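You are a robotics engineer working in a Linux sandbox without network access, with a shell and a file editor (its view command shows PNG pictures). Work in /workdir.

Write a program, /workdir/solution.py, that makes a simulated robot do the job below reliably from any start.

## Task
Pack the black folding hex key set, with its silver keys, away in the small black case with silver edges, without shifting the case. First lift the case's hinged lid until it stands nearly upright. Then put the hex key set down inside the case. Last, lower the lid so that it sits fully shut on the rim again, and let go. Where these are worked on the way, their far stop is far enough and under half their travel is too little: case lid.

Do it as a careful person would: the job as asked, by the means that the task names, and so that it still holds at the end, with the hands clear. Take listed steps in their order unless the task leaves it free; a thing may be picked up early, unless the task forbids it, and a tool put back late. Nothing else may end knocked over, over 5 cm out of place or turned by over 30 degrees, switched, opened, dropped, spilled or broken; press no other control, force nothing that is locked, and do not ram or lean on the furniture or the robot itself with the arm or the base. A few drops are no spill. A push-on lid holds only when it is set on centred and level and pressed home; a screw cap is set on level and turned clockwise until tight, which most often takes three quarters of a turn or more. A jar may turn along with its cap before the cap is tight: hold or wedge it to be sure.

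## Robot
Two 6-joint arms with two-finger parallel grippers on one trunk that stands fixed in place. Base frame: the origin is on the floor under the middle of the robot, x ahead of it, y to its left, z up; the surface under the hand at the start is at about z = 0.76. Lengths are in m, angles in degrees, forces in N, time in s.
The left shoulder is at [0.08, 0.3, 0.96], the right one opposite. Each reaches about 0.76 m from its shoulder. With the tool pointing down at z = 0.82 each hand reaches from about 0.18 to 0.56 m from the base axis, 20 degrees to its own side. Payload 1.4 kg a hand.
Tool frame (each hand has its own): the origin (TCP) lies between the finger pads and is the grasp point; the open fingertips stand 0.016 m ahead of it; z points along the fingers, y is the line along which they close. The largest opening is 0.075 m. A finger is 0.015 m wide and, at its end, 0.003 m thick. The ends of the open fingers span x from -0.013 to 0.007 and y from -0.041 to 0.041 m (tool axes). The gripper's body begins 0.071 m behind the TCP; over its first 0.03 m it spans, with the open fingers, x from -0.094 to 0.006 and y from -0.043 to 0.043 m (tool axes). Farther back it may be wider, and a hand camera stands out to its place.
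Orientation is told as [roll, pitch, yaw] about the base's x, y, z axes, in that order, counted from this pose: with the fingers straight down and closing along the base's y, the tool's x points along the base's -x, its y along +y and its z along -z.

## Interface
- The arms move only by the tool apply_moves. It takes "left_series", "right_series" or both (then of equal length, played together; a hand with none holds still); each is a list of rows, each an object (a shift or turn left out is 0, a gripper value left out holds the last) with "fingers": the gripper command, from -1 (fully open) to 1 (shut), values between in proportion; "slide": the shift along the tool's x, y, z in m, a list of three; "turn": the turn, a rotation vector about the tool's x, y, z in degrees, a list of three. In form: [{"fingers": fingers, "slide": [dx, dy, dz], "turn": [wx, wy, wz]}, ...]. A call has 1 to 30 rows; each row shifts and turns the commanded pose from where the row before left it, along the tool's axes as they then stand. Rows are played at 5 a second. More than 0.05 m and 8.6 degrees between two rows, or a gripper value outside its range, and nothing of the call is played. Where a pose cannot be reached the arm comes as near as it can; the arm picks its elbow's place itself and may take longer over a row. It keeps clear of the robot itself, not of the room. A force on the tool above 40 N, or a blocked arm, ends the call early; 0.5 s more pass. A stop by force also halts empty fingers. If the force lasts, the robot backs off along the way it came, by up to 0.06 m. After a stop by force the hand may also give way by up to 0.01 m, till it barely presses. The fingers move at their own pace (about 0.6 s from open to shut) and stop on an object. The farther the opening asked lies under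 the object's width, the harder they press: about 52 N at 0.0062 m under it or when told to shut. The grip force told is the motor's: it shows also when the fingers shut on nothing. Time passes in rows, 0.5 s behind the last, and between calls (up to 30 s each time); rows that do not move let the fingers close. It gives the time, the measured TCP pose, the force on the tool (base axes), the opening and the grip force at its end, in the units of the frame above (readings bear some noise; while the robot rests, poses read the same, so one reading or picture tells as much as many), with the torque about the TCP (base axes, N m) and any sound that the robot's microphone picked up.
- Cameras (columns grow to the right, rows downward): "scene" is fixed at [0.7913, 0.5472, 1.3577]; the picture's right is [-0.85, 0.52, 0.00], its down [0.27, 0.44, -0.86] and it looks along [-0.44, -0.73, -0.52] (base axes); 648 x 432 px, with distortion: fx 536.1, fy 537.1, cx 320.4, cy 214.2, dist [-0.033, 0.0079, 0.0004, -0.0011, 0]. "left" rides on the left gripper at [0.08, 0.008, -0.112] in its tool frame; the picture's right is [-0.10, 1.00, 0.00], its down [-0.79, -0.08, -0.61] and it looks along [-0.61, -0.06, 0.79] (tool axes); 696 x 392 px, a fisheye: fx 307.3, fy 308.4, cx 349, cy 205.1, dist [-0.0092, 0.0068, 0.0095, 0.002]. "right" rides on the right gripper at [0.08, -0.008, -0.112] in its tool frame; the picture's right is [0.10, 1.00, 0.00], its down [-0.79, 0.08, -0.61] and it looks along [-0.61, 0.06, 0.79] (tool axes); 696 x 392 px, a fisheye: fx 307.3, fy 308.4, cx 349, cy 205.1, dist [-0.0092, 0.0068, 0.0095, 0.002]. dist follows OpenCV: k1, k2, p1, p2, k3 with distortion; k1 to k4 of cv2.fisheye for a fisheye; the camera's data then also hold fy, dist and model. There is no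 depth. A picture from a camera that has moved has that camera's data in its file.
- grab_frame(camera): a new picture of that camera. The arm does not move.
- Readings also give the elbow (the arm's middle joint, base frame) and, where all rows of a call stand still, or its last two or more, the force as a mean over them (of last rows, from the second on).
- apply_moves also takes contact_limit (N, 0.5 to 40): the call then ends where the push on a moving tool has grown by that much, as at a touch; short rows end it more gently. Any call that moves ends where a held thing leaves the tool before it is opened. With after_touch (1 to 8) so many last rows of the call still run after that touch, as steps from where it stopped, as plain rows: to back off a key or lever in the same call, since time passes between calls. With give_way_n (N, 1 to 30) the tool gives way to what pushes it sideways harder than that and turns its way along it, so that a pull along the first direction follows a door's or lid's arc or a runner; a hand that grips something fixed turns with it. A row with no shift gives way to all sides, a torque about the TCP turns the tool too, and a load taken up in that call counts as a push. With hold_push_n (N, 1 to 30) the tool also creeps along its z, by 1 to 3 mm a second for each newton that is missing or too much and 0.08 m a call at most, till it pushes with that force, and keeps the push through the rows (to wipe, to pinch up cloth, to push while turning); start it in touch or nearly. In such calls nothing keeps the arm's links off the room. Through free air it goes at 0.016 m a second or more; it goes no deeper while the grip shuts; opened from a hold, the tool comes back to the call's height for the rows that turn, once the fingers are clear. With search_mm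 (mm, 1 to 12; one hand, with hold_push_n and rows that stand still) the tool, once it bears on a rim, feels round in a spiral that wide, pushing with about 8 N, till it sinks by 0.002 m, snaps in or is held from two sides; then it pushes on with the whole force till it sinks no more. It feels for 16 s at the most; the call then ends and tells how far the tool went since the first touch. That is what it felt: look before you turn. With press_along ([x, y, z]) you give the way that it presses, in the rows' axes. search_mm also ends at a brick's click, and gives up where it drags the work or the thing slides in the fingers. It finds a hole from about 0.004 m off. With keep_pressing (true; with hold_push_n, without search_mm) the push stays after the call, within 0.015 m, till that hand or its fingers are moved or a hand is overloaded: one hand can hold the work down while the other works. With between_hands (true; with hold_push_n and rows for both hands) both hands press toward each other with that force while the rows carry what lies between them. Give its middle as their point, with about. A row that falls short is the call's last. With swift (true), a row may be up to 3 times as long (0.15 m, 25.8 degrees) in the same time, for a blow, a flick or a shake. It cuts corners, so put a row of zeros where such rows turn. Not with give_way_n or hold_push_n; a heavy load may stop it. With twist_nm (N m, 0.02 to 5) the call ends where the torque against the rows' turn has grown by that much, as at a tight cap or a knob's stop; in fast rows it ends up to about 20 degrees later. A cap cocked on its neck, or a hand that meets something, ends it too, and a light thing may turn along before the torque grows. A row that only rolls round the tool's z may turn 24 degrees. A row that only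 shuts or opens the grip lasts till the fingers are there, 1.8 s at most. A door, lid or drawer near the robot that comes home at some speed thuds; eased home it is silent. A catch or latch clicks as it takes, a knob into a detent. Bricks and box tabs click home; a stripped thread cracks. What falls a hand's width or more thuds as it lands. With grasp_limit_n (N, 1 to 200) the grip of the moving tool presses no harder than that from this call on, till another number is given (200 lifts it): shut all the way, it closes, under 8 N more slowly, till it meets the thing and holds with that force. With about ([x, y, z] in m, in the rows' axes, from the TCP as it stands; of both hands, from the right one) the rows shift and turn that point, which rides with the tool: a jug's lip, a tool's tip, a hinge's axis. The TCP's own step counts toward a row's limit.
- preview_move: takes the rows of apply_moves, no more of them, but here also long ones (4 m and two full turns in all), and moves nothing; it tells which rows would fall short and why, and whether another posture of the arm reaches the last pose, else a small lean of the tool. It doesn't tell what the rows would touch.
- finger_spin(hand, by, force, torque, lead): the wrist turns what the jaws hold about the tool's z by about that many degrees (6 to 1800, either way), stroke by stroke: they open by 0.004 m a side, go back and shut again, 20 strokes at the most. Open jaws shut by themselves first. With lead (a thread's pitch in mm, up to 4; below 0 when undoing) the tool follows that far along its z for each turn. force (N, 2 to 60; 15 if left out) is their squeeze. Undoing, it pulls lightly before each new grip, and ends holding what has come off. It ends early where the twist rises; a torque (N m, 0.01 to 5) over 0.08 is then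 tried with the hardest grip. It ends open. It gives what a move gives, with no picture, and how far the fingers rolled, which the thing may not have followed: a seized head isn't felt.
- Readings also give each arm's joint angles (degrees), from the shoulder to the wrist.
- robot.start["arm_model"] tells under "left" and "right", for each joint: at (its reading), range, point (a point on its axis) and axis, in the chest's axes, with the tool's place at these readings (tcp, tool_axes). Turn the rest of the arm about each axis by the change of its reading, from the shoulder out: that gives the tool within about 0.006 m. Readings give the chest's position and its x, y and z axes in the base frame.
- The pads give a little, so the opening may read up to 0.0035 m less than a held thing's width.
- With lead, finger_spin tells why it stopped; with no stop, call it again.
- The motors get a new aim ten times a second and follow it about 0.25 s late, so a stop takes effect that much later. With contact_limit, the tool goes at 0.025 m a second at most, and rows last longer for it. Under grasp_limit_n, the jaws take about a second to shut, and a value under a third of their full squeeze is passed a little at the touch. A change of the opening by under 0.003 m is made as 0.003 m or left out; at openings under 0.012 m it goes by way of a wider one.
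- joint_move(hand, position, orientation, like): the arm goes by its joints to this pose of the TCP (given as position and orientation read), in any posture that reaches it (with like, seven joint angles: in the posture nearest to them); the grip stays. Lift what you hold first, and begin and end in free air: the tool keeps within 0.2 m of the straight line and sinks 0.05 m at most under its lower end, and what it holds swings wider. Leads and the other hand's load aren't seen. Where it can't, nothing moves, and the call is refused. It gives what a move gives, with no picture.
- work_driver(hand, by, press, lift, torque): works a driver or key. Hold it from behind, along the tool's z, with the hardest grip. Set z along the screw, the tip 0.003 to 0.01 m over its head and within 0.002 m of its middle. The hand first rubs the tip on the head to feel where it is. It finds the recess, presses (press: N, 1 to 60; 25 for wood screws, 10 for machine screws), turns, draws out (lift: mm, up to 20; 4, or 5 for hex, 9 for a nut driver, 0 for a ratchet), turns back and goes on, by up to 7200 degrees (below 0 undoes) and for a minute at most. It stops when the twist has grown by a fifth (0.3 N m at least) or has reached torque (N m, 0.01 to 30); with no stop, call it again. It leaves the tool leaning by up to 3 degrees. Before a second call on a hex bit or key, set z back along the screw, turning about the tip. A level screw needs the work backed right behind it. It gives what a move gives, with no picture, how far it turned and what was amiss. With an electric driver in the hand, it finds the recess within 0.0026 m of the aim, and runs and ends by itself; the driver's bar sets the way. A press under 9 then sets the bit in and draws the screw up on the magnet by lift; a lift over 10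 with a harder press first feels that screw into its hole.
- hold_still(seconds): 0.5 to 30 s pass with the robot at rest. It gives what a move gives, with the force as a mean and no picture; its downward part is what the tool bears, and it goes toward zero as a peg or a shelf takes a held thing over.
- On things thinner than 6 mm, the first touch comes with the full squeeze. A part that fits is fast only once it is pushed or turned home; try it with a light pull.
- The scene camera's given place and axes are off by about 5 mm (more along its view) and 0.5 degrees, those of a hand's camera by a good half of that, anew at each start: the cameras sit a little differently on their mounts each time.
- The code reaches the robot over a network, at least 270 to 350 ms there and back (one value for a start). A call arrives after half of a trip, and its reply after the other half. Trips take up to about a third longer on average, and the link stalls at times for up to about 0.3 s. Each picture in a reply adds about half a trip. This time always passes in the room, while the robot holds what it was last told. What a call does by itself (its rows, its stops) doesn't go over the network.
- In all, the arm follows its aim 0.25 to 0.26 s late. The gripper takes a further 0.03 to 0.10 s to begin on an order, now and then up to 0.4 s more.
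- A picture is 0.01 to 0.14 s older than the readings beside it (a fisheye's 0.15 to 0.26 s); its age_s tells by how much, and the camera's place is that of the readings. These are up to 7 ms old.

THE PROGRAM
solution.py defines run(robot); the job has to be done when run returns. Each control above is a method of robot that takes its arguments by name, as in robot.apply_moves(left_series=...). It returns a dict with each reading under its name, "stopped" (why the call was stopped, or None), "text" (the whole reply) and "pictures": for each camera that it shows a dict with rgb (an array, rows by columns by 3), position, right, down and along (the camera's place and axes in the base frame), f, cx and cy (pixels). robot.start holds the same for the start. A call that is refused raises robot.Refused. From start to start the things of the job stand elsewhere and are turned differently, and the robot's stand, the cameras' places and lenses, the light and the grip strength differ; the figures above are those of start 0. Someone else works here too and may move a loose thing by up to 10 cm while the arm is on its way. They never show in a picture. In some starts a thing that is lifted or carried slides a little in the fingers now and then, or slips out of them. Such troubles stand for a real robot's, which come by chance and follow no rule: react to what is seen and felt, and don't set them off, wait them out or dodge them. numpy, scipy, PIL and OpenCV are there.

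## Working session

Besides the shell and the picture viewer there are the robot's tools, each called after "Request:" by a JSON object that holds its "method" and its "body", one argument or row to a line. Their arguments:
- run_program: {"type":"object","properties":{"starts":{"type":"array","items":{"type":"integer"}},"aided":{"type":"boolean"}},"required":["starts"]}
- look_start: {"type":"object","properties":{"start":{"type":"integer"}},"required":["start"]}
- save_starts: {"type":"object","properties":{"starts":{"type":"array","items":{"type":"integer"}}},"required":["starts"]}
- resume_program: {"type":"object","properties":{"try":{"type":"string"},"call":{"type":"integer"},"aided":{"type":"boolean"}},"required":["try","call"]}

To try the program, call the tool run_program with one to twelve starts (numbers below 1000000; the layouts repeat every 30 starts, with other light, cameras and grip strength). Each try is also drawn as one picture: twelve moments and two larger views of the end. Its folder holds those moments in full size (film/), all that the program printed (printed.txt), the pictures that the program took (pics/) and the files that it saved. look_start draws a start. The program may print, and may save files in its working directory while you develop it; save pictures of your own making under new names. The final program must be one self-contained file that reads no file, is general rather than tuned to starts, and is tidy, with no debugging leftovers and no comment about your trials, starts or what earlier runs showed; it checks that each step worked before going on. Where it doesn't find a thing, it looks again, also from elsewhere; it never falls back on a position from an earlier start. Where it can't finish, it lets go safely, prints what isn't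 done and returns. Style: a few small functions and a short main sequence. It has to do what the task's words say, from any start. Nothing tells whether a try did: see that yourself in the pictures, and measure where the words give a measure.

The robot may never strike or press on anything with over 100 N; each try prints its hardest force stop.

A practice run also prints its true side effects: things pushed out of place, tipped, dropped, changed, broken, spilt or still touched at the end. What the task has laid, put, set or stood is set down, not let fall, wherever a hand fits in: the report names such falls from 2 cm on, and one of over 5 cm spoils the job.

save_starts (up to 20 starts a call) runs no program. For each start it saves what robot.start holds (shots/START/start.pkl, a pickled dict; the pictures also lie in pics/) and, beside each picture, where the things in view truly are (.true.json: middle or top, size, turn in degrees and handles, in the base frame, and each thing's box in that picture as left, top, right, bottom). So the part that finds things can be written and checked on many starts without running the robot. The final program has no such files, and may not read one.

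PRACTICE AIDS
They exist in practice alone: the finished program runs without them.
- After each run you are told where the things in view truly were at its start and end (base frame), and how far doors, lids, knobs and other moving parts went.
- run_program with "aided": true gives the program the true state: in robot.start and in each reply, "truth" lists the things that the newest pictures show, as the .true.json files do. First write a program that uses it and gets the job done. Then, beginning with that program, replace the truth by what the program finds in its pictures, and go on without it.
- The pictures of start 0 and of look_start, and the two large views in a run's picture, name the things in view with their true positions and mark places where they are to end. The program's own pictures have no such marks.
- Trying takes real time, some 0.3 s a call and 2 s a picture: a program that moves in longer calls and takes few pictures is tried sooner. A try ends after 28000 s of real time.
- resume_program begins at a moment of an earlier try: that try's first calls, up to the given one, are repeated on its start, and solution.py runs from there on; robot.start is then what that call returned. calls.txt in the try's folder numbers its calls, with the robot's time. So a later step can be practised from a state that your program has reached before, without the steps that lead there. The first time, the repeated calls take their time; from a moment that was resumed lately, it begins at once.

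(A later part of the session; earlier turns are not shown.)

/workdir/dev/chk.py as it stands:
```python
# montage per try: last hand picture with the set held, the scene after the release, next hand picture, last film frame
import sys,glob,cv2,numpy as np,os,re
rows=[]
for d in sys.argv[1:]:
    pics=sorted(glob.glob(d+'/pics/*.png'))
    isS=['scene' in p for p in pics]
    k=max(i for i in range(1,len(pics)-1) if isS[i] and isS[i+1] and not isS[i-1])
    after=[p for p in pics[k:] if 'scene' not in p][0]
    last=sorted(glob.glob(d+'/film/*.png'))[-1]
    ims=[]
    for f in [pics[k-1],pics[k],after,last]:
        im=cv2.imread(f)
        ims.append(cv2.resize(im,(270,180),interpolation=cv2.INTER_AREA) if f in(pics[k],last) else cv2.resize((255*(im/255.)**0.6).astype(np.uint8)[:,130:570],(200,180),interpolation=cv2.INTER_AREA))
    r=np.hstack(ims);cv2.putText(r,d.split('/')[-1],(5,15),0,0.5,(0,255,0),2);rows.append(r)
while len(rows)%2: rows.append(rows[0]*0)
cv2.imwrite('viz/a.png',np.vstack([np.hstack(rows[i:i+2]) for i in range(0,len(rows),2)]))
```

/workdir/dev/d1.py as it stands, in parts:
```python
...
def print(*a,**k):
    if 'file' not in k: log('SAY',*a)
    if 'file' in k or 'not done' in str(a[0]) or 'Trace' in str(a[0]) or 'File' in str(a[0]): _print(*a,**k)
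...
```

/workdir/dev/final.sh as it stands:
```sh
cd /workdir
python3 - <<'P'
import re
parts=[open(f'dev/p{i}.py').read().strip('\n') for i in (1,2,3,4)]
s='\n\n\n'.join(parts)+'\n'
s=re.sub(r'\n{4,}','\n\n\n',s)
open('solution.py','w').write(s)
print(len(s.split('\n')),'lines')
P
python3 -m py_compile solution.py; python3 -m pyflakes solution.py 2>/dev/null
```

View /workdir/viz/a.png

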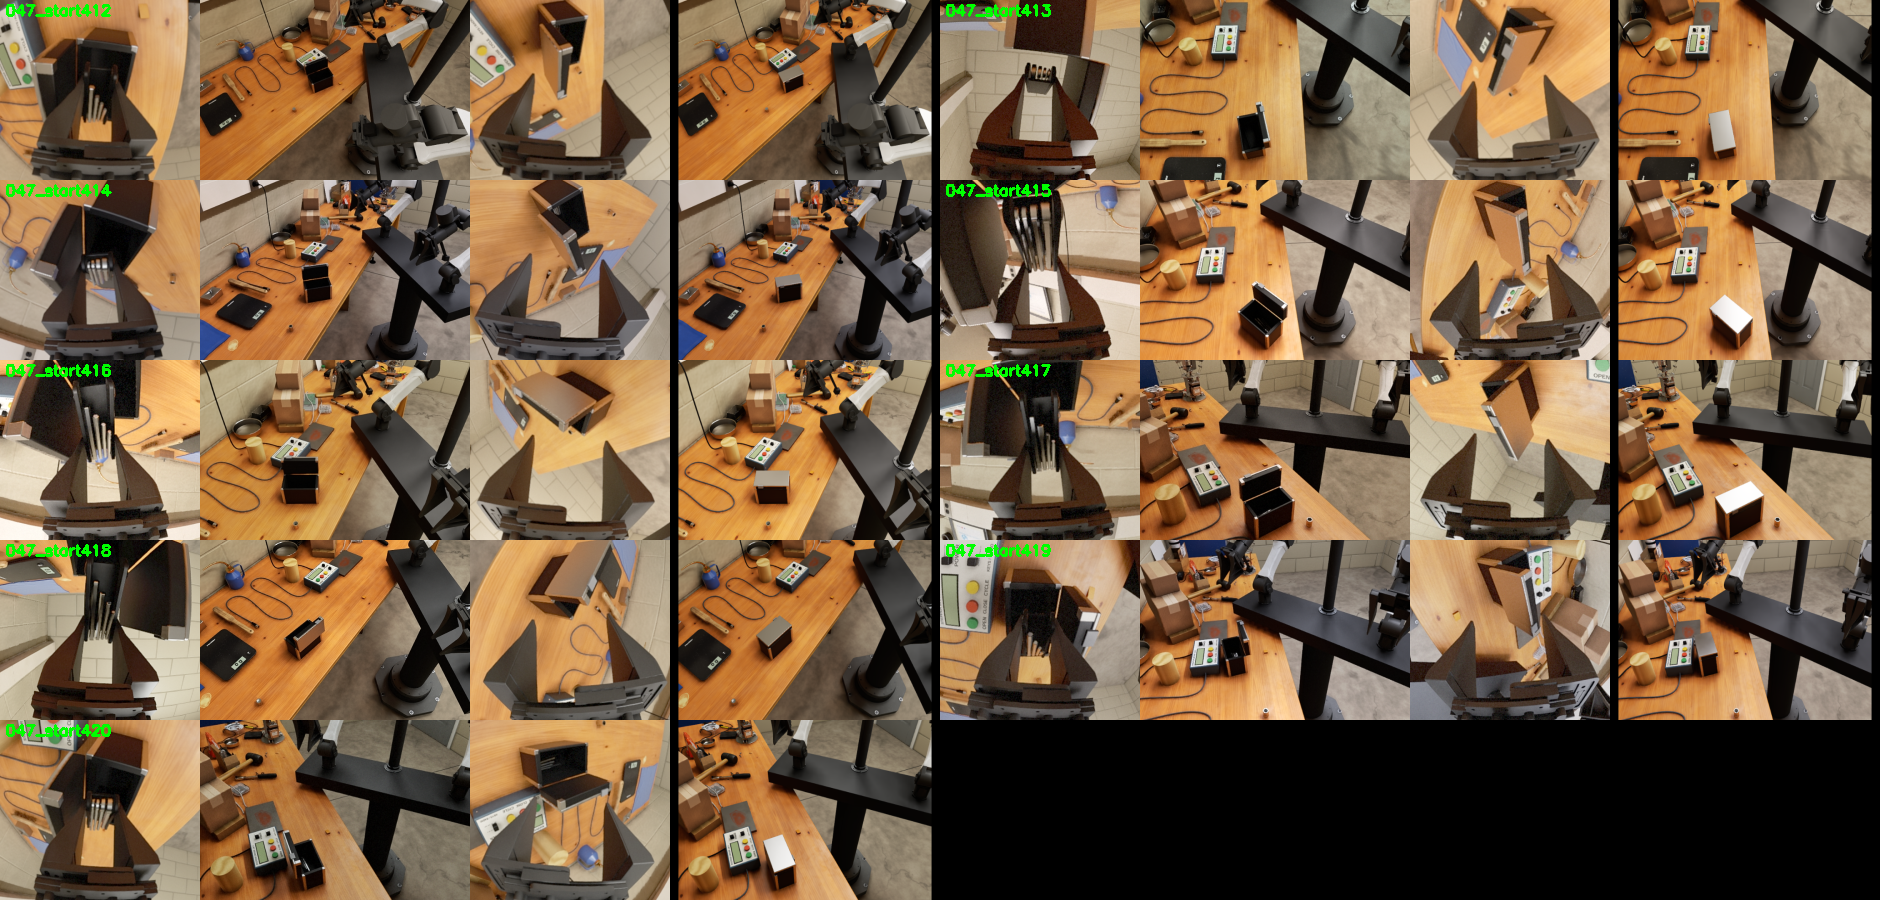

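View /workdir/viz/b.png

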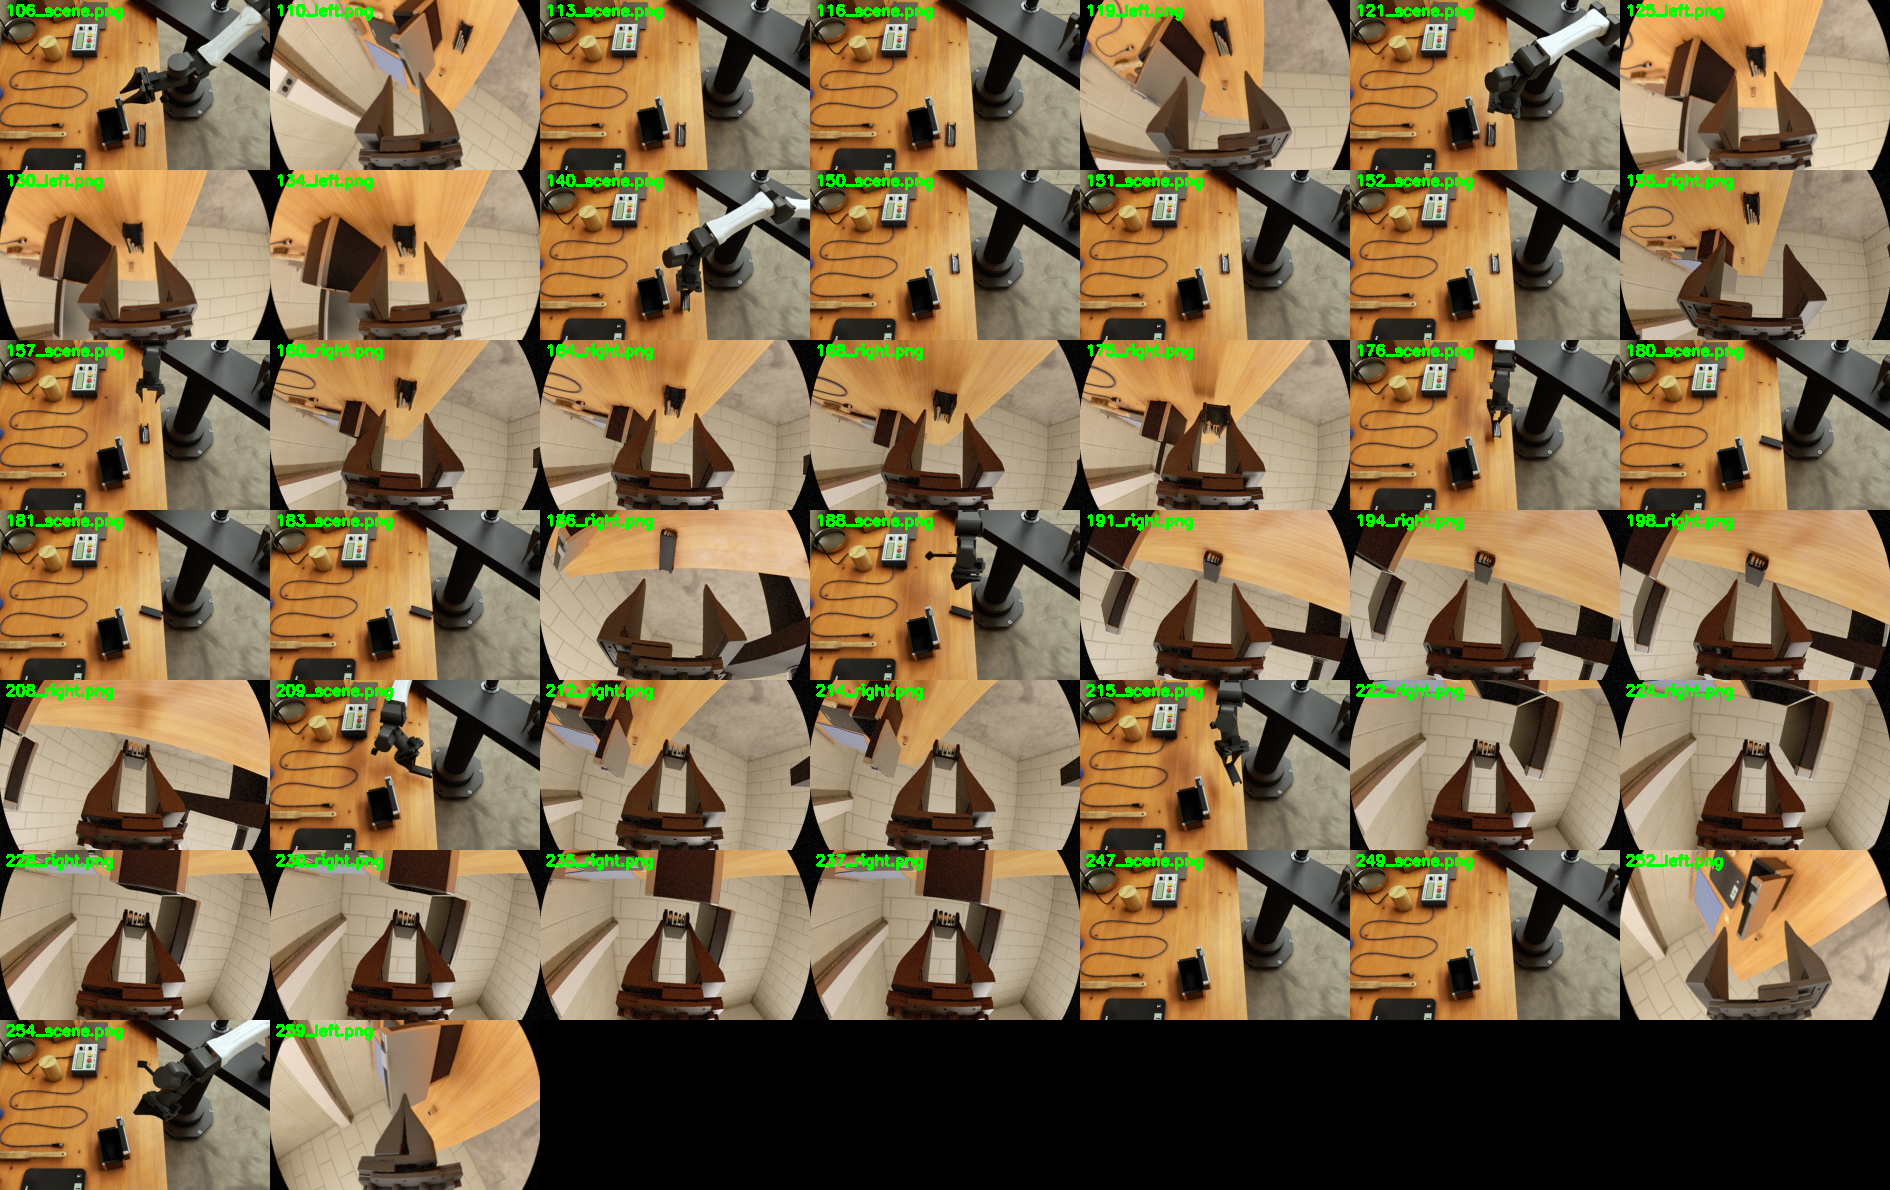

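Request:
{"method": "run_program", "body": {
  "starts": [421,422,423,424,425,426,427,428,429]
}}

```text
start 421: the program ran to its end; ended at 362 s after 174 calls; force stops 0; side effects: none; picture: runs/048_start421/film.png
truly, at the start (base frame, m): case lid middle [0.375, -0.174, 0.861], turned to -0.0 degrees (shut 0.0, open 88.0); folding hex key set middle [0.46, -0.081, 0.77], turned -125.0 degrees; instrument case middle [0.375, -0.174, 0.805], turned 135.0 degrees; mode switch middle [0.42, -0.315, 0.823], slid to 0.0 (shut 0.0, open 0.016); cycle key middle [0.447, -0.286, 0.82], slid to -0.0 (shut 0.0, open 0.003); driver power switch middle [0.45, -0.345, 0.823], slid to 0.0 (shut 0.0, open 0.016); close key middle [0.47, -0.262, 0.82], slid to -0.0 (shut 0.0, open 0.003); claw driver middle [0.467, -0.297, 0.788], turned -135.0 degrees; open key middle [0.494, -0.239, 0.82], slid to -0.0 (shut 0.0, open 0.003); steel base plate middle [0.319, -0.421, 0.766], turned -135.0 degrees; thinnest hex key middle [0.459, -0.098, 0.782], turned to 17.0 degrees (shut 0.0, open 180.0); wooden test cylinder middle [0.619, -0.343, 0.815], turned -135.0 degrees; thin hex key middle [0.457, -0.093, 0.782], turned to 13.0 degrees (shut 0.0, open 180.0); printed wedge middle [0.276, -0.134, 0.764], turned -135.0 degrees; thick hex key middle [0.455, -0.087, 0.781], turned to 9.0 degrees (shut 0.0, open 180.0); thickest hex key middle [0.452, -0.08, 0.779], turned to 3.8 degrees (shut 0.0, open 180.0)
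truly, at the end (base frame, m): case lid middle [0.375, -0.174, 0.861], turned to -0.0 degrees (shut 0.0, open 88.0); folding hex key set middle [0.372, -0.182, 0.775], turned 135.0 degrees; instrument case middle [0.374, -0.174, 0.805], turned 134.0 degrees; mode switch middle [0.42, -0.315, 0.823], slid to 0.0 (shut 0.0, open 0.016); cycle key middle [0.447, -0.286, 0.82], slid to -0.0 (shut 0.0, open 0.003); driver power switch middle [0.45, -0.345, 0.823], slid to 0.0 (shut 0.0, open 0.016); close key middle [0.47, -0.262, 0.82], slid to -0.0 (shut 0.0, open 0.003); thinnest hex key middle [0.355, -0.178, 0.787], turned to 16.8 degrees (shut 0.0, open 180.0); thin hex key middle [0.361, -0.178, 0.787], turned to 12.6 degrees (shut 0.0, open 180.0); thick hex key middle [0.367, -0.176, 0.785], turned to 7.5 degrees (shut 0.0, open 180.0); thickest hex key middle [0.374, -0.175, 0.782], turned to -0.0 degrees (shut 0.0, open 180.0); open key middle [0.494, -0.239, 0.82], slid to -0.0 (shut 0.0, open 0.003); steel base plate middle [0.319, -0.421, 0.766], turned -135.0 degrees; claw driver middle [0.467, -0.297, 0.788], turned -135.0 degrees; printed wedge middle [0.276, -0.134, 0.764], turned -135.0 degrees; plain carton middle [0.378, -0.658, 1.02], turned -107.0 degrees
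truly, parts that move: case lid turns from 0 (shut) to 88 (open) degrees: -0 at the start, -0 to 88 on the way, -0 at the end; mode switch slides from 0 (shut) to 16 (open) mm: 0 at the start, 0 to 0 on the way, 0 at the end; cycle key slides from 0 (shut) to 3 (open) mm: -0 at the start, -0 to -0 on the way, -0 at the end; driver power switch slides from 0 (shut) to 16 (open) mm: 0 at the start, 0 to 0 on the way, 0 at the end; close key slides from 0 (shut) to 3 (open) mm: -0 at the start, -0 to -0 on the way, -0 at the end; open key slides from 0 (shut) to 3 (open) mm: -0 at the start, -0 to -0 on the way, -0 at the end; thinnest hex key turns from 0 (shut) to 180 (open) degrees: 17 at the start, 16.8 to 17 on the way, 16.8 at the end; thin hex key turns from 0 (shut) to 180 (open) degrees: 13 at the start, 12.6 to 13 on the way, 12.6 at the end

start 422: the program ran to its end; ended at 449 s after 205 calls; force stops 0; side effects: none; picture: runs/048_start422/film.png
truly, at the start (base frame, m): case lid middle [0.641, -0.07, 0.861], turned to -0.0 degrees (shut 0.0, open 88.0); folding hex key set middle [0.443, -0.042, 0.77], turned -1.0 degrees; instrument case middle [0.641, -0.069, 0.805], turned 47.0 degrees; mode switch middle [0.491, -0.315, 0.823], slid to 0.0 (shut 0.0, open 0.016); cycle key middle [0.518, -0.286, 0.82], slid to -0.0 (shut 0.0, open 0.003); driver power switch middle [0.52, -0.345, 0.823], slid to 0.0 (shut 0.0, open 0.016); close key middle [0.541, -0.262, 0.82], slid to -0.0 (shut 0.0, open 0.003); steel base plate middle [0.39, -0.421, 0.766], turned -135.0 degrees; claw driver middle [0.537, -0.297, 0.788], turned -135.0 degrees; open key middle [0.564, -0.239, 0.82], slid to -0.0 (shut 0.0, open 0.003); printed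 wedge middle [0.347, -0.134, 0.764], turned -135.0 degrees; thickest hex key middle [0.446, -0.05, 0.779], turned to 3.8 degrees (shut 0.0, open 180.0); thick hex key middle [0.45, -0.043, 0.781], turned to 9.0 degrees (shut 0.0, open 180.0); thin hex key middle [0.454, -0.038, 0.782], turned to 13.0 degrees (shut 0.0, open 180.0); thinnest hex key middle [0.458, -0.034, 0.782], turned to 17.0 degrees (shut 0.0, open 180.0); wooden test cylinder middle [0.689, -0.343, 0.815], turned -135.0 degrees
truly, at the end (base frame, m): case lid middle [0.638, -0.068, 0.861], turned to -0.0 degrees (shut 0.0, open 88.0); instrument case middle [0.638, -0.067, 0.805], turned 46.0 degrees; mode switch middle [0.491, -0.315, 0.823], slid to 0.0 (shut 0.0, open 0.016); cycle key middle [0.518, -0.286, 0.82], slid to -0.0 (shut 0.0, open 0.003); driver power switch middle [0.52, -0.345, 0.823], slid to 0.0 (shut 0.0, open 0.016); steel base plate middle [0.39, -0.421, 0.766], turned -135.0 degrees; close key middle [0.541, -0.262, 0.82], slid to -0.0 (shut 0.0, open 0.003); printed wedge middle [0.347, -0.134, 0.764], turned -135.0 degrees; claw driver middle [0.537, -0.297, 0.788], turned -135.0 degrees; open key middle [0.564, -0.239, 0.82], slid to -0.0 (shut 0.0, open 0.003); plain carton middle [0.449, -0.658, 1.02], turned -107.0 degrees; supply carton middle [0.458, -0.654, 0.894], turned -107.0 degrees; flat mailer middle [0.474, -0.576, 0.781], turned -107.0 degrees
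truly, parts that move: case lid turns from 0 (shut) to 88 (open) degrees: -0 at the start, -0 to 88 on the way, -0 at the end; mode switch slides from 0 (shut) to 16 (open) mm: 0 at the start, 0 to 0 on the way, 0 at the end; cycle key slides from 0 (shut) to 3 (open) mm: -0 at the start, -0 to -0 on the way, -0 at the end; driver power switch slides from 0 (shut) to 16 (open) mm: 0 at the start, 0 to 0 on the way, 0 at the end; close key slides from 0 (shut) to 3 (open) mm: -0 at the start, -0 to -0 on the way, -0 at the end; open key slides from 0 (shut) to 3 (open) mm: -0 at the start, -0 to -0 on the way, -0 at the end; thickest hex key turns from 0 (shut) to 180 (open) degrees: 3.8 at the start, 0 to 3.8 on the way, -0 at the end; thick hex key turns from 0 (shut) to 180 (open) degrees: 9 at the start, 6.3 to 9 on the way, 6.3 at the end
opening the lid: stopped in row 7 (right hand): the held thing left the tool; the commanded pose is now the measured one
putting the hex key set in: the case was not clearly seen from close by

start 423: the program ran to its end; ended at 510 s after 219 calls; force stops 0; side effects: none; picture: runs/048_start423/film.png
truly, at the start (base frame, m): case lid middle [0.565, -0.101, 0.861], turned to -0.0 degrees (shut 0.0, open 88.0); folding hex key set middle [0.348, -0.106, 0.77], turned 48.0 degrees; instrument case middle [0.565, -0.101, 0.805], turned -90.0 degrees; cycle key middle [0.447, -0.356, 0.82], slid to -0.0 (shut 0.0, open 0.003); close key middle [0.47, -0.333, 0.82], slid to -0.0 (shut 0.0, open 0.003); mode switch middle [0.42, -0.386, 0.823], slid to 0.0 (shut 0.0, open 0.016); open key middle [0.494, -0.31, 0.82], slid to -0.0 (shut 0.0, open 0.003); claw driver middle [0.467, -0.368, 0.788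], turned -135.0 degrees; driver power switch middle [0.45, -0.416, 0.823], slid to 0.0 (shut 0.0, open 0.016); printed wedge middle [0.276, -0.204, 0.764], turned -135.0 degrees; thickest hex key middle [0.356, -0.108, 0.779], turned to 3.8 degrees (shut 0.0, open 180.0); thick hex key middle [0.354, -0.101, 0.781], turned to 9.0 degrees (shut 0.0, open 180.0); thin hex key middle [0.352, -0.095, 0.782], turned to 13.0 degrees (shut 0.0, open 180.0); steel base plate middle [0.319, -0.491, 0.766], turned -135.0 degrees; thinnest hex key middle [0.351, -0.089, 0.782], turned to 17.0 degrees (shut 0.0, open 180.0); wooden test cylinder middle [0.619, -0.414, 0.815], turned -135.0 degrees
truly, at the end (base frame, m): case lid middle [0.564, -0.103, 0.861], turned to -0.0 degrees (shut 0.0, open 88.0); folding hex key set middle [0.57, -0.101, 0.775], turned 95.0 degrees; instrument case middle [0.564, -0.103, 0.805], turned -88.0 degrees; mode switch middle [0.42, -0.386, 0.823], slid to 0.0 (shut 0.0, open 0.016); cycle key middle [0.447, -0.356, 0.82], slid to -0.0 (shut 0.0, open 0.003); close key middle [0.47, -0.333, 0.82], slid to -0.0 (shut 0.0, open 0.003); driver power switch middle [0.45, -0.416, 0.823], slid to 0.0 (shut 0.0, open 0.016); open key middle [0.494, -0.31, 0.82], slid to -0.0 (shut 0.0, open 0.003); printed wedge middle [0.276, -0.204, 0.764], turned -135.0 degrees; claw driver middle [0.467, -0.368, 0.788], turned -135.0 degrees; steel base plate middle [0.319, -0.491, 0.766], turned -135.0 degrees; wooden test cylinder middle [0.619, -0.414, 0.815], turned -135.0 degrees; plain carton middle [0.378, -0.729, 1.02], turned -107.0 degrees
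truly, parts that move: case lid turns from 0 (shut) to 88 (open) degrees: -0 at the start, -0 to 88 on the way, -0 at the end; cycle key slides from 0 (shut) to 3 (open) mm: -0 at the start, -0 to -0 on the way, -0 at the end; close key slides from 0 (shut) to 3 (open) mm: -0 at the start, -0 to -0 on the way, -0 at the end; mode switch slides from 0 (shut) to 16 (open) mm: 0 at the start, 0 to 0 on the way, 0 at the end; open key slides from 0 (shut) to 3 (open) mm: -0 at the start, -0 to -0 on the way, -0 at the end; driver power switch slides from 0 (shut) to 16 (open) mm: 0 at the start, 0 to 0 on the way, 0 at the end; thickest hex key turns from 0 (shut) to 180 (open) degrees: 3.8 at the start, -0 to 3.8 on the way, -0 at the end; thick hex key turns from 0 (shut) to 180 (open) degrees: 9 at the start, 6.4 to 9 on the way, 6.4 at the end
opening the lid: stopped in row 5 (right hand): the held thing left the tool; the commanded pose is now the measured one
opening the lid: stopped in row 6 (right hand): the held thing left the tool; the commanded pose is now the measured one

start 424: the program ran to its end; ended at 829 s after 312 calls; force stops 0; side effects: none; picture: runs/048_start424/film.png
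truly, at the start (base frame, m): case lid middle [0.608, -0.055, 0.861], turned to -0.0 degrees (shut 0.0, open 88.0); folding hex key set middle [0.611, 0.184, 0.77], turned 64.0 degrees; instrument case middle [0.608, -0.055, 0.805], turned -127.0 degrees; mode switch middle [0.455, -0.351, 0.823], slid to 0.0 (shut 0.0, open 0.016); cycle key middle [0.482, -0.321, 0.82], slid to -0.0 (shut 0.0, open 0.003); close key middle [0.506, -0.298, 0.82], slid to -0.0 (shut 0.0, open 0.003); driver power switch middle [0.485, -0.38, 0.823], slid to 0.0 (shut 0.0, open 0.016); claw driver middle [0.502, -0.332, 0.788], turned -135.0 degrees; open key middle [0.529, -0.274, 0.82], slid to -0.0 (shut 0.0, open 0.003); steel base plate middle [0.354, -0.456, 0.766], turned -135.0 degrees; printed wedge middle [0.312, -0.169, 0.764], turned -135.0 degrees; thinnest hex key middle [0.609, 0.201, 0.782], turned to 17.0 degrees (shut 0.0, open 180.0); thin hex key middle [0.612, 0.196, 0.782], turned to 13.0 degrees (shut 0.0, open 180.0); thick hex key middle [0.615, 0.19, 0.781], turned to 9.0 degrees (shut 0.0, open 180.0); wooden test cylinder middle [0.654, -0.378, 0.815], turned -135.0 degrees; thickest hex key middle [0.619, 0.184, 0.779], turned to 3.8 degrees (shut 0.0, open 180.0)
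truly, at the end (base frame, m): case lid middle [0.659, -0.011, 0.861], turned to -0.0 degrees (shut 0.0, open 88.0); folding hex key set middle [0.67, -0.02, 0.78], turned -126.0 degrees; instrument case middle [0.659, -0.011, 0.805], turned -127.0 degrees; mode switch middle [0.455, -0.351, 0.823], slid to 0.0 (shut 0.0, open 0.016); cycle key middle [0.482, -0.321, 0.82], slid to -0.0 (shut 0.0, open 0.003); driver power switch middle [0.485, -0.38, 0.823], slid to 0.0 (shut 0.0, open 0.016); close key middle [0.506, -0.298, 0.82], slid to -0.0 (shut 0.0, open 0.003); printed wedge middle [0.312, -0.169, 0.764], turned -135.0 degrees; open key middle [0.529, -0.274, 0.82], slid to -0.0 (shut 0.0, open 0.003); steel base plate middle [0.354, -0.456, 0.766], turned -135.0 degrees; claw driver middle [0.502, -0.332, 0.788], turned -135.0 degrees; plain carton middle [0.413, -0.694, 1.02], turned -107.0 degrees; wooden test cylinder middle [0.654, -0.378, 0.815], turned -135.0 degrees; supply carton middle [0.423, -0.689, 0.894], turned -107.0 degrees; flat mailer middle [0.439, -0.612, 0.781], turned -107.0 degrees
truly, parts that move: case lid turns from 0 (shut) to 88 (open) degrees: -0 at the start, -0 to 87.9 on the way, -0 at the end; mode switch slides from 0 (shut) to 16 (open) mm: 0 at the start, 0 to 0 on the way, 0 at the end; cycle key slides from 0 (shut) to 3 (open) mm: -0 at the start, -0 to -0 on the way, -0 at the end; close key slides from 0 (shut) to 3 (open) mm: -0 at the start, -0 to -0 on the way, -0 at the end; driver power switch slides from 0 (shut) to 16 (open) mm: 0 at the start, 0 to 0 on the way, 0 at the end; open key slides from 0 (shut) to 3 (open) mm: -0 at the start, -0 to -0 on the way, -0 at the end; thinnest hex key turns from 0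 (shut) to 180 (open) degrees: 17 at the start, 14.1 to 17 on the way, 14.1 at the end; thin hex key turns from 0 (shut) to 180 (open) degrees: 13 at the start, 11.3 to 13 on the way, 11.3 at the end
opening the lid: the case was not clearly seen from close by
opening the lid: the case has been moved
putting the hex key set in: stopped in row 6 (left hand): the held thing left the tool; the commanded pose is now the measured one
putting the hex key set in: the set cannot be put in as it is held

start 425: the program ran to its end; ended at 507 s after 236 calls; force stops 0; side effects: none; picture: runs/048_start425/film.png
truly, at the start (base frame, m): case lid middle [0.366, -0.174, 0.861], turned to -0.0 degrees (shut 0.0, open 88.0); folding hex key set middle [0.274, -0.051, 0.77], turned -145.0 degrees; instrument case middle [0.366, -0.173, 0.805], turned 32.0 degrees; mode switch middle [0.42, -0.315, 0.823], slid to 0.0 (shut 0.0, open 0.016); cycle key middle [0.447, -0.286, 0.82], slid to -0.0 (shut 0.0, open 0.003); driver power switch middle [0.45, -0.345, 0.823], slid to 0.0 (shut 0.0, open 0.016); close key middle [0.47, -0.262, 0.82], slid to -0.0 (shut 0.0, open 0.003); claw driver middle [0.467, -0.297, 0.788], turned -135.0 degrees; open key middle [0.494, -0.239, 0.82], slid to -0.0 (shut 0.0, open 0.003); steel base plate middle [0.319, -0.421, 0.766], turned -135.0 degrees; wooden test cylinder middle [0.619, -0.343, 0.815], turned -135.0 degrees; printed wedge middle [0.276, -0.134, 0.764], turned -135.0 degrees; thinnest hex key middle [0.267, -0.067, 0.782], turned to 17.0 degrees (shut 0.0, open 180.0); socket middle [0.558, 0.091, 0.774], turned -135.0 degrees; thin hex key middle [0.268, -0.061, 0.782], turned to 13.0 degrees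 (shut 0.0, open 180.0); flat mailer middle [0.403, -0.576, 0.781], turned -107.0 degrees
truly, at the end (base frame, m): case lid middle [0.365, -0.232, 0.861], turned to -0.0 degrees (shut 0.0, open 88.0); instrument case middle [0.365, -0.232, 0.805], turned 33.0 degrees; mode switch middle [0.42, -0.315, 0.823], slid to 0.0 (shut 0.0, open 0.016); cycle key middle [0.447, -0.286, 0.82], slid to -0.0 (shut 0.0, open 0.003); driver power switch middle [0.45, -0.345, 0.823], slid to 0.0 (shut 0.0, open 0.016); close key middle [0.47, -0.262, 0.82], slid to -0.0 (shut 0.0, open 0.003); open key middle [0.494, -0.239, 0.82], slid to -0.0 (shut 0.0, open 0.003); steel base plate middle [0.319, -0.421, 0.766], turned -135.0 degrees; claw driver middle [0.467, -0.297, 0.788], turned -135.0 degrees; printed wedge middle [0.276, -0.134, 0.764], turned -135.0 degrees; plain carton middle [0.378, -0.658, 1.02], turned -107.0 degrees; supply carton middle [0.388, -0.654, 0.894], turned -107.0 degrees; flat mailer middle [0.403, -0.576, 0.781], turned -107.0 degrees; wooden test cylinder middle [0.619, -0.343, 0.815], turned -135.0 degrees; driver mains cord middle [0.667, -0.416, 0.917]
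truly, parts that move: case lid turns from 0 (shut) to 88 (open) degrees: -0 at the start, -0 to 88 on the way, -0 at the end; mode switch slides from 0 (shut) to 16 (open) mm: 0 at the start, 0 to 0 on the way, 0 at the end; cycle key slides from 0 (shut) to 3 (open) mm: -0 at the start, -0 to -0 on the way, -0 at the end; driver power switch slides from 0 (shut) to 16 (open) mm: 0 at the start, 0 to 0 on the way, 0 at the end; close key slides from 0 (shut) to 3 (open) mm: -0 at the start, -0 to -0 on the way, -0 at the end; open key slides from 0 (shut) to 3 (open) mm: -0 at the start, -0 to -0 on the way, -0 at the end; thinnest hex key turns from 0 (shut) to 180 (open) degrees: 17 at the start, 16.8 to 17 on the way, 16.8 at the end; thin hex key turns from 0 (shut) to 180 (open) degrees: 13 at the start, 12.5 to 13 on the way, 12.5 at the end
opening the lid: the case was not clearly seen from close by
opening the lid: the case has been moved
opening the lid: the arm fell short
opening the lid: the arm fell short
opening the lid: the arm fell short
opening the lid: the case was not clearly seen from close by

start 426: the program ran to its end; ended at 438 s after 199 calls; force stops 0; side effects: none; picture: runs/048_start426/film.png
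truly, at the start (base frame, m): case lid middle [0.503, -0.211, 0.861], turned to -0.0 degrees (shut 0.0, open 88.0); folding hex key set middle [0.537, -0.052, 0.77], turned -21.0 degrees; instrument case middle [0.503, -0.211, 0.805], turned -139.0 degrees; cycle key middle [0.482, -0.392, 0.82], slid to -0.0 (shut 0.0, open 0.003); close key middle [0.506, -0.368, 0.82], slid to -0.0 (shut 0.0, open 0.003); mode switch middle [0.455, -0.421, 0.823], slid to 0.0 (shut 0.0, open 0.016); open key middle [0.529, -0.345, 0.82], slid to -0.0 (shut 0.0, open 0.003); printed wedge middle [0.312, -0.24, 0.764], turned -135.0 degrees; claw driver middle [0.502, -0.403, 0.788], turned -135.0 degrees; driver power switch middle [0.485, -0.451, 0.823], slid to 0.0 (shut 0.0, open 0.016); steel base plate middle [0.354, -0.527, 0.766], turned -135.0 degrees; thickest hex key middle [0.538, -0.06, 0.779], turned to 3.8 degrees (shut 0.0, open 180.0); thick hex key middle [0.544, -0.055, 0.781], turned to 9.0 degrees (shut 0.0, open 180.0); wooden test cylinder middle [0.654, -0.449, 0.815], turned -135.0 degrees; thin hex key middle [0.549, -0.051, 0.782], turned to 13.0 degrees (shut 0.0, open 180.0); thinnest hex key middle [0.554, -0.048, 0.782], turned to 17.0 degrees (shut 0.0, open 180.0)
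truly, at the end (base frame, m): case lid middle [0.505, -0.214, 0.861], turned to -0.0 degrees (shut 0.0, open 88.0); folding hex key set middle [0.501, -0.227, 0.775], turned 44.0 degrees; instrument case middle [0.505, -0.215, 0.805], turned -141.0 degrees; printed wedge middle [0.312, -0.24, 0.764], turned -135.0 degrees; mode switch middle [0.455, -0.421, 0.823], slid to 0.0 (shut 0.0, open 0.016); cycle key middle [0.482, -0.392, 0.82], slid to -0.0 (shut 0.0, open 0.003); close key middle [0.506, -0.368, 0.82], slid to -0.0 (shut 0.0, open 0.003); driver power switch middle [0.485, -0.451, 0.823], slid to 0.0 (shut 0.0, open 0.016); open key middle [0.529, -0.345, 0.82], slid to -0.0 (shut 0.0, open 0.003); claw driver middle [0.502, -0.403, 0.788], turned -135.0 degrees; thin hex key middle [0.506, -0.217, 0.787], turned to 12.5 degrees (shut 0.0, open 180.0); thick hex key middle [0.507, -0.223, 0.785], turned to 6.8 degrees (shut 0.0, open 180.0); thinnest hex key middle [0.506, -0.211, 0.787], turned to 16.7 degrees (shut 0.0, open 180.0); thickest hex key middle [0.509, -0.23, 0.782], turned to -0.0 degrees (shut 0.0, open 180.0); steel base plate middle [0.354, -0.527, 0.766], turned -135.0 degrees
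truly, parts that move: case lid turns from 0 (shut) to 88 (open) degrees: -0 at the start, -0 to 88 on the way, -0 at the end; cycle key slides from 0 (shut) to 3 (open) mm: -0 at the start, -0 to -0 on the way, -0 at the end; close key slides from 0 (shut) to 3 (open) mm: -0 at the start, -0 to -0 on the way, -0 at the end; mode switch slides from 0 (shut) to 16 (open) mm: 0 at the start, 0 to 0 on the way, 0 at the end; open key slides from 0 (shut) to 3 (open) mm: -0 at the start, -0 to -0 on the way, -0 at the end; driver power switch slides from 0 (shut) to 16 (open) mm: 0 at the start, 0 to 0 on the way, 0 at the end; thickest hex key turns from 0 (shut) to 180 (open) degrees: 3.8 at the start, -0 to 3.8 on the way, -0 at the end; thick hex key turns from 0 (shut) to 180 (open) degrees: 9 at the start, 6.8 to 9 on the way, 6.8 at the end
opening the lid: stopped in row 3 (left hand): the held thing left the tool; the commanded pose is now the measured one

start 427: the program ran to its end; ended at 365 s after 176 calls; force stops 0; side effects: none; picture: runs/048_start427/film.png
truly, at the start (base frame, m): case lid middle [0.672, 0.057, 0.861], turned to -0.0 degrees (shut 0.0, open 88.0); folding hex key set middle [0.46, 0.1, 0.77], turned -162.0 degrees; instrument case middle [0.672, 0.057, 0.805], turned -54.0 degrees; mode switch middle [0.42, -0.315, 0.823], slid to 0.0 (shut 0.0, open 0.016); cycle key middle [0.447, -0.286, 0.82], slid to -0.0 (shut 0.0, open 0.003); driver power switch middle [0.45, -0.345, 0.823], slid to 0.0 (shut 0.0, open 0.016); close key middle [0.47, -0.262, 0.82], slid to -0.0 (shut 0.0, open 0.003); claw driver middle [0.467, -0.297, 0.788], turned -135.0 degrees; open key middle [0.494, -0.239, 0.82],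 slid to -0.0 (shut 0.0, open 0.003); steel base plate middle [0.319, -0.421, 0.766], turned -135.0 degrees; thickest hex key middle [0.454, 0.106, 0.779], turned to 3.8 degrees (shut 0.0, open 180.0); thick hex key middle [0.452, 0.099, 0.781], turned to 9.0 degrees (shut 0.0, open 180.0); thin hex key middle [0.45, 0.093, 0.782], turned to 13.0 degrees (shut 0.0, open 180.0); wooden test cylinder middle [0.619, -0.343, 0.815], turned -135.0 degrees; thinnest hex key middle [0.448, 0.087, 0.782], turned to 17.0 degrees (shut 0.0, open 180.0); printed wedge middle [0.276, -0.134, 0.764], turned -135.0 degrees
truly, at the end (base frame, m): case lid middle [0.673, 0.058, 0.861], turned to -0.0 degrees (shut 0.0, open 88.0); instrument case middle [0.674, 0.058, 0.805], turned -55.0 degrees; mode switch middle [0.42, -0.315, 0.823], slid to 0.0 (shut 0.0, open 0.016); cycle key middle [0.447, -0.286, 0.82], slid to -0.0 (shut 0.0, open 0.003); driver power switch middle [0.45, -0.345, 0.823], slid to 0.0 (shut 0.0, open 0.016); close key middle [0.47, -0.262, 0.82], slid to -0.0 (shut 0.0, open 0.003); open key middle [0.494, -0.239, 0.82], slid to -0.0 (shut 0.0, open 0.003); claw driver middle [0.467, -0.297, 0.788], turned -135.0 degrees; steel base plate middle [0.319, -0.421, 0.766], turned -135.0 degrees; printed wedge middle [0.276, -0.134, 0.764], turned -135.0 degrees; plain carton middle [0.378, -0.658, 1.02], turned -107.0 degrees; supply carton middle [0.388, -0.654, 0.894], turned -107.0 degrees; wooden test cylinder middle [0.619, -0.343, 0.815], turned -135.0 degrees; flat mailer middle [0.403, -0.576, 0.781], turned -107.0 degrees; driver mains cord middle [0.667, -0.416, 0.917]
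truly, parts that move: case lid turns from 0 (shut) to 88 (open) degrees: -0 at the start, -0 to 88 on the way, -0 at the end; mode switch slides from 0 (shut) to 16 (open) mm: 0 at the start, 0 to 0 on the way, 0 at the end; cycle key slides from 0 (shut) to 3 (open) mm: -0 at the start, -0 to -0 on the way, -0 at the end; driver power switch slides from 0 (shut) to 16 (open) mm: 0 at the start, 0 to 0 on the way, 0 at the end; close key slides from 0 (shut) to 3 (open) mm: -0 at the start, -0 to -0 on the way, -0 at the end; open key slides from 0 (shut) to 3 (open) mm: -0 at the start, -0 to -0 on the way, -0 at the end; thickest hex key turns from 0 (shut) to 180 (open) degrees: 3.8 at the start, -0 to 3.8 on the way, -0 at the end; thick hex key turns from 0 (shut) to 180 (open) degrees: 9 at the start, 6.9 to 9 on the way, 6.9 at the end
opening the lid: stopped in row 4 (right hand): the held thing left the tool; the commanded pose is now the measured one

start 428: the program ran to its end; ended at 408 s after 183 calls; force stops 0; side effects: none; picture: runs/048_start428/film.png
truly, at the start (base frame, m): case lid middle [0.728, 0.059, 0.861], turned to -0.0 degrees (shut 0.0, open 88.0); folding hex key set middle [0.554, -0.016, 0.77], turned 95.0 degrees; instrument case middle [0.728, 0.059, 0.805], turned 93.0 degrees; cycle key middle [0.482, -0.392, 0.82], slid to -0.0 (shut 0.0, open 0.003); close key middle [0.506, -0.368, 0.82], slid to -0.0 (shut 0.0, open 0.003); mode switch middle [0.455, -0.421, 0.823], slid to 0.0 (shut 0.0, open 0.016); printed wedge middle [0.312, -0.24, 0.764], turned -135.0 degrees; open key middle [0.529, -0.345, 0.82], slid to -0.0 (shut 0.0, open 0.003); claw driver middle [0.502, -0.403, 0.788], turned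 -135.0 degrees; driver power switch middle [0.485, -0.451, 0.823], slid to 0.0 (shut 0.0, open 0.016); steel base plate middle [0.354, -0.527, 0.766], turned -135.0 degrees; wooden test cylinder middle [0.654, -0.449, 0.815], turned -135.0 degrees; thin hex key middle [0.549, -0.005, 0.782], turned to 13.0 degrees (shut 0.0, open 180.0); thick hex key middle [0.555, -0.008, 0.781], turned to 9.0 degrees (shut 0.0, open 180.0); thinnest hex key middle [0.544, -0.002, 0.782], turned to 17.0 degrees (shut 0.0, open 180.0); thickest hex key middle [0.561, -0.011, 0.779], turned to 3.8 degrees (shut 0.0, open 180.0)
truly, at the end (base frame, m): case lid middle [0.724, 0.058, 0.861], turned to -0.0 degrees (shut 0.0, open 88.0); instrument case middle [0.723, 0.058, 0.805], turned 91.0 degrees; printed wedge middle [0.312, -0.24, 0.764], turned -135.0 degrees; mode switch middle [0.455, -0.421, 0.823], slid to 0.0 (shut 0.0, open 0.016); cycle key middle [0.482, -0.392, 0.82], slid to -0.0 (shut 0.0, open 0.003); close key middle [0.506, -0.368, 0.82], slid to -0.0 (shut 0.0, open 0.003); driver power switch middle [0.485, -0.451, 0.823], slid to 0.0 (shut 0.0, open 0.016); open key middle [0.529, -0.345, 0.82], slid to -0.0 (shut 0.0, open 0.003); claw driver middle [0.502, -0.403, 0.788], turned -135.0 degrees; steel base plate middle [0.354, -0.527, 0.766], turned -135.0 degrees
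truly, parts that move: case lid turns from 0 (shut) to 88 (open) degrees: -0 at the start, -0 to 86 on the way, -0 at the end; cycle key slides from 0 (shut) to 3 (open) mm: -0 at the start, -0 to -0 on the way, -0 at the end; close key slides from 0 (shut) to 3 (open) mm: -0 at the start, -0 to -0 on the way, -0 at the end; mode switch slides from 0 (shut) to 16 (open) mm: 0 at the start, 0 to 0 on the way, 0 at the end; open key slides from 0 (shut) to 3 (open) mm: -0 at the start, -0 to -0 on the way, -0 at the end; driver power switch slides from 0 (shut) to 16 (open) mm: 0 at the start, 0 to 0 on the way, 0 at the end; thin hex key turns from 0 (shut) to 180 (open) degrees: 13 at the start, 12.8 to 13 on the way, 12.8 at the end; thick hex key turns from 0 (shut) to 180 (open) degrees: 9 at the start, 8.3 to 9 on the way, 8.3 at the end
opening the lid: stopped in row 8 (left hand): the held thing left the tool; the commanded pose is now the measured one

start 429: the program ran to its end; ended at 509 s after 221 calls; force stops 0; side effects: none; picture: runs/048_start429/film.png
truly, at the start (base frame, m): case lid middle [0.611, -0.161, 0.861], turned to -0.0 degrees (shut 0.0, open 88.0); folding hex key set middle [0.663, 0.037, 0.77], turned -45.0 degrees; instrument case middle [0.611, -0.161, 0.805], turned 67.0 degrees; cycle key middle [0.518, -0.356, 0.82], slid to -0.0 (shut 0.0, open 0.003); close key middle [0.541, -0.333, 0.82], slid to -0.0 (shut 0.0, open 0.003); printed wedge middle [0.347, -0.204, 0.764], turned -135.0 degrees; open key middle [0.564, -0.31, 0.82], slid to -0.0 (shut 0.0, open 0.003); claw driver middle [0.537, -0.368, 0.788], turned -135.0 degrees; steel base plate middle [0.39, -0.491, 0.766], turned -135.0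 degrees; wooden test cylinder middle [0.689, -0.414, 0.815], turned -135.0 degrees; flat mailer middle [0.474, -0.647, 0.781], turned -107.0 degrees; socket middle [0.708, 0.1, 0.774], turned -135.0 degrees; driver mains cord middle [0.737, -0.487, 0.917]; thickest hex key middle [0.661, 0.029, 0.779], turned to 3.8 degrees (shut 0.0, open 180.0); thick hex key middle [0.668, 0.031, 0.781], turned to 9.0 degrees (shut 0.0, open 180.0); thin hex key middle [0.674, 0.032, 0.782], turned to 13.0 degrees (shut 0.0, open 180.0)
truly, at the end (base frame, m): case lid middle [0.599, -0.16, 0.861], turned to -0.0 degrees (shut 0.0, open 88.0); folding hex key set middle [0.588, -0.148, 0.78], turned 67.0 degrees; instrument case middle [0.599, -0.159, 0.805], turned 64.0 degrees; mode switch middle [0.491, -0.386, 0.823], slid to 0.0 (shut 0.0, open 0.016); printed wedge middle [0.347, -0.204, 0.764], turned -135.0 degrees; cycle key middle [0.518, -0.356, 0.82], slid to -0.0 (shut 0.0, open 0.003); close key middle [0.541, -0.333, 0.82], slid to -0.0 (shut 0.0, open 0.003); driver power switch middle [0.52, -0.416, 0.823], slid to 0.0 (shut 0.0, open 0.016); open key middle [0.564, -0.31, 0.82], slid to -0.0 (shut 0.0, open 0.003); steel base plate middle [0.39, -0.491, 0.766], turned -135.0 degrees; claw driver middle [0.537, -0.368, 0.788], turned -135.0 degrees; thickest hex key middle [0.583, -0.142, 0.788], turned to 0.5 degrees (shut 0.0, open 180.0); thick hex key middle [0.582, -0.138, 0.781], turned to 7.1 degrees (shut 0.0, open 180.0)
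truly, parts that move: case lid turns from 0 (shut) to 88 (open) degrees: -0 at the start, -0 to 88 on the way, -0 at the end; cycle key slides from 0 (shut) to 3 (open) mm: -0 at the start, -0 to -0 on the way, -0 at the end; close key slides from 0 (shut) to 3 (open) mm: -0 at the start, -0 to -0 on the way, -0 at the end; open key slides from 0 (shut) to 3 (open) mm: -0 at the start, -0 to -0 on the way, -0 at the end; thickest hex key turns from 0 (shut) to 180 (open) degrees: 3.8 at the start, 0.5 to 3.8 on the way, 0.5 at the end; thick hex key turns from 0 (shut) to 180 (open) degrees: 9 at the start, 7.1 to 9 on the way, 7.1 at the end; thin hex key turns from 0 (shut) to 180 (open) degrees: 13 at the start, 11.1 to 13 on the way, 11.1 at the end; mode switch slides from 0 (shut) to 16 (open) mm: 0 at the start, 0 to 0 on the way, 0 at the end
```

```bash
cd /workdir; python3 dev/chk.py runs/048_start4{21,22,23,24,25,26,27,28,29}
python3 - <<'E'
import cv2,numpy as np,glob
fs=sorted(glob.glob('/workdir/runs/048_start425/pics/*.png'))
fs=[f for f in fs if 15<int(f.split('/')[-1][:3])<105]
print(len(fs))
ims=[]
for f in fs:
    im=cv2.imread(f)
    if 'scene' not in f: im=(255*(im/255.)**0.6).astype(np.uint8)
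    im=cv2.resize(im,(270,170),interpolation=cv2.INTER_AREA);cv2.putText(im,f.split('/')[-1],(5,15),0,0.5,(0,255,0),2);ims.append(im)
while len(ims)%7: ims.append(ims[0]*0)
cv2.imwrite('/workdir/viz/b.png',np.vstack([np.hstack(ims[i:i+7]) for i in range(0,len(ims),7)]))
E
sed -n 15,75p runs/048_start425/calls.txt | cut -d' ' -f1,4 | tr '\n' ' '
```

```text
21
15 grab_frame 16 apply_moves 17 grab_frame 18 joint_move 19 apply_moves 20 hold_still 21 grab_frame 22 apply_moves 23 apply_moves 24 grab_frame 25 joint_move 26 grab_frame 27 joint_move 28 hold_still 29 grab_frame 30 apply_moves 31 grab_frame 32 joint_move 33 joint_move 34 apply_moves 35 hold_still 36 grab_frame 37 apply_moves 38 apply_moves 39 apply_moves 40 grab_frame 41 joint_move 42 joint_move 43 hold_still 44 grab_frame 45 apply_moves 46 grab_frame 47 apply_moves 48 joint_move 49 apply_moves 50 hold_still 51 grab_frame 52 apply_moves 53 apply_moves 54 joint_move 55 joint_move 56 grab_frame 57 joint_move 58 hold_still 59 grab_frame 60 apply_moves 61 grab_frame 62 joint_move 63 joint_move 64 apply_moves 65 hold_still 66 grab_frame 67 apply_moves 68 apply_moves 69 grab_frame 70 joint_move 71 joint_move 72 hold_still 73 grab_frame 74 apply_moves 75 grab_frame 
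```

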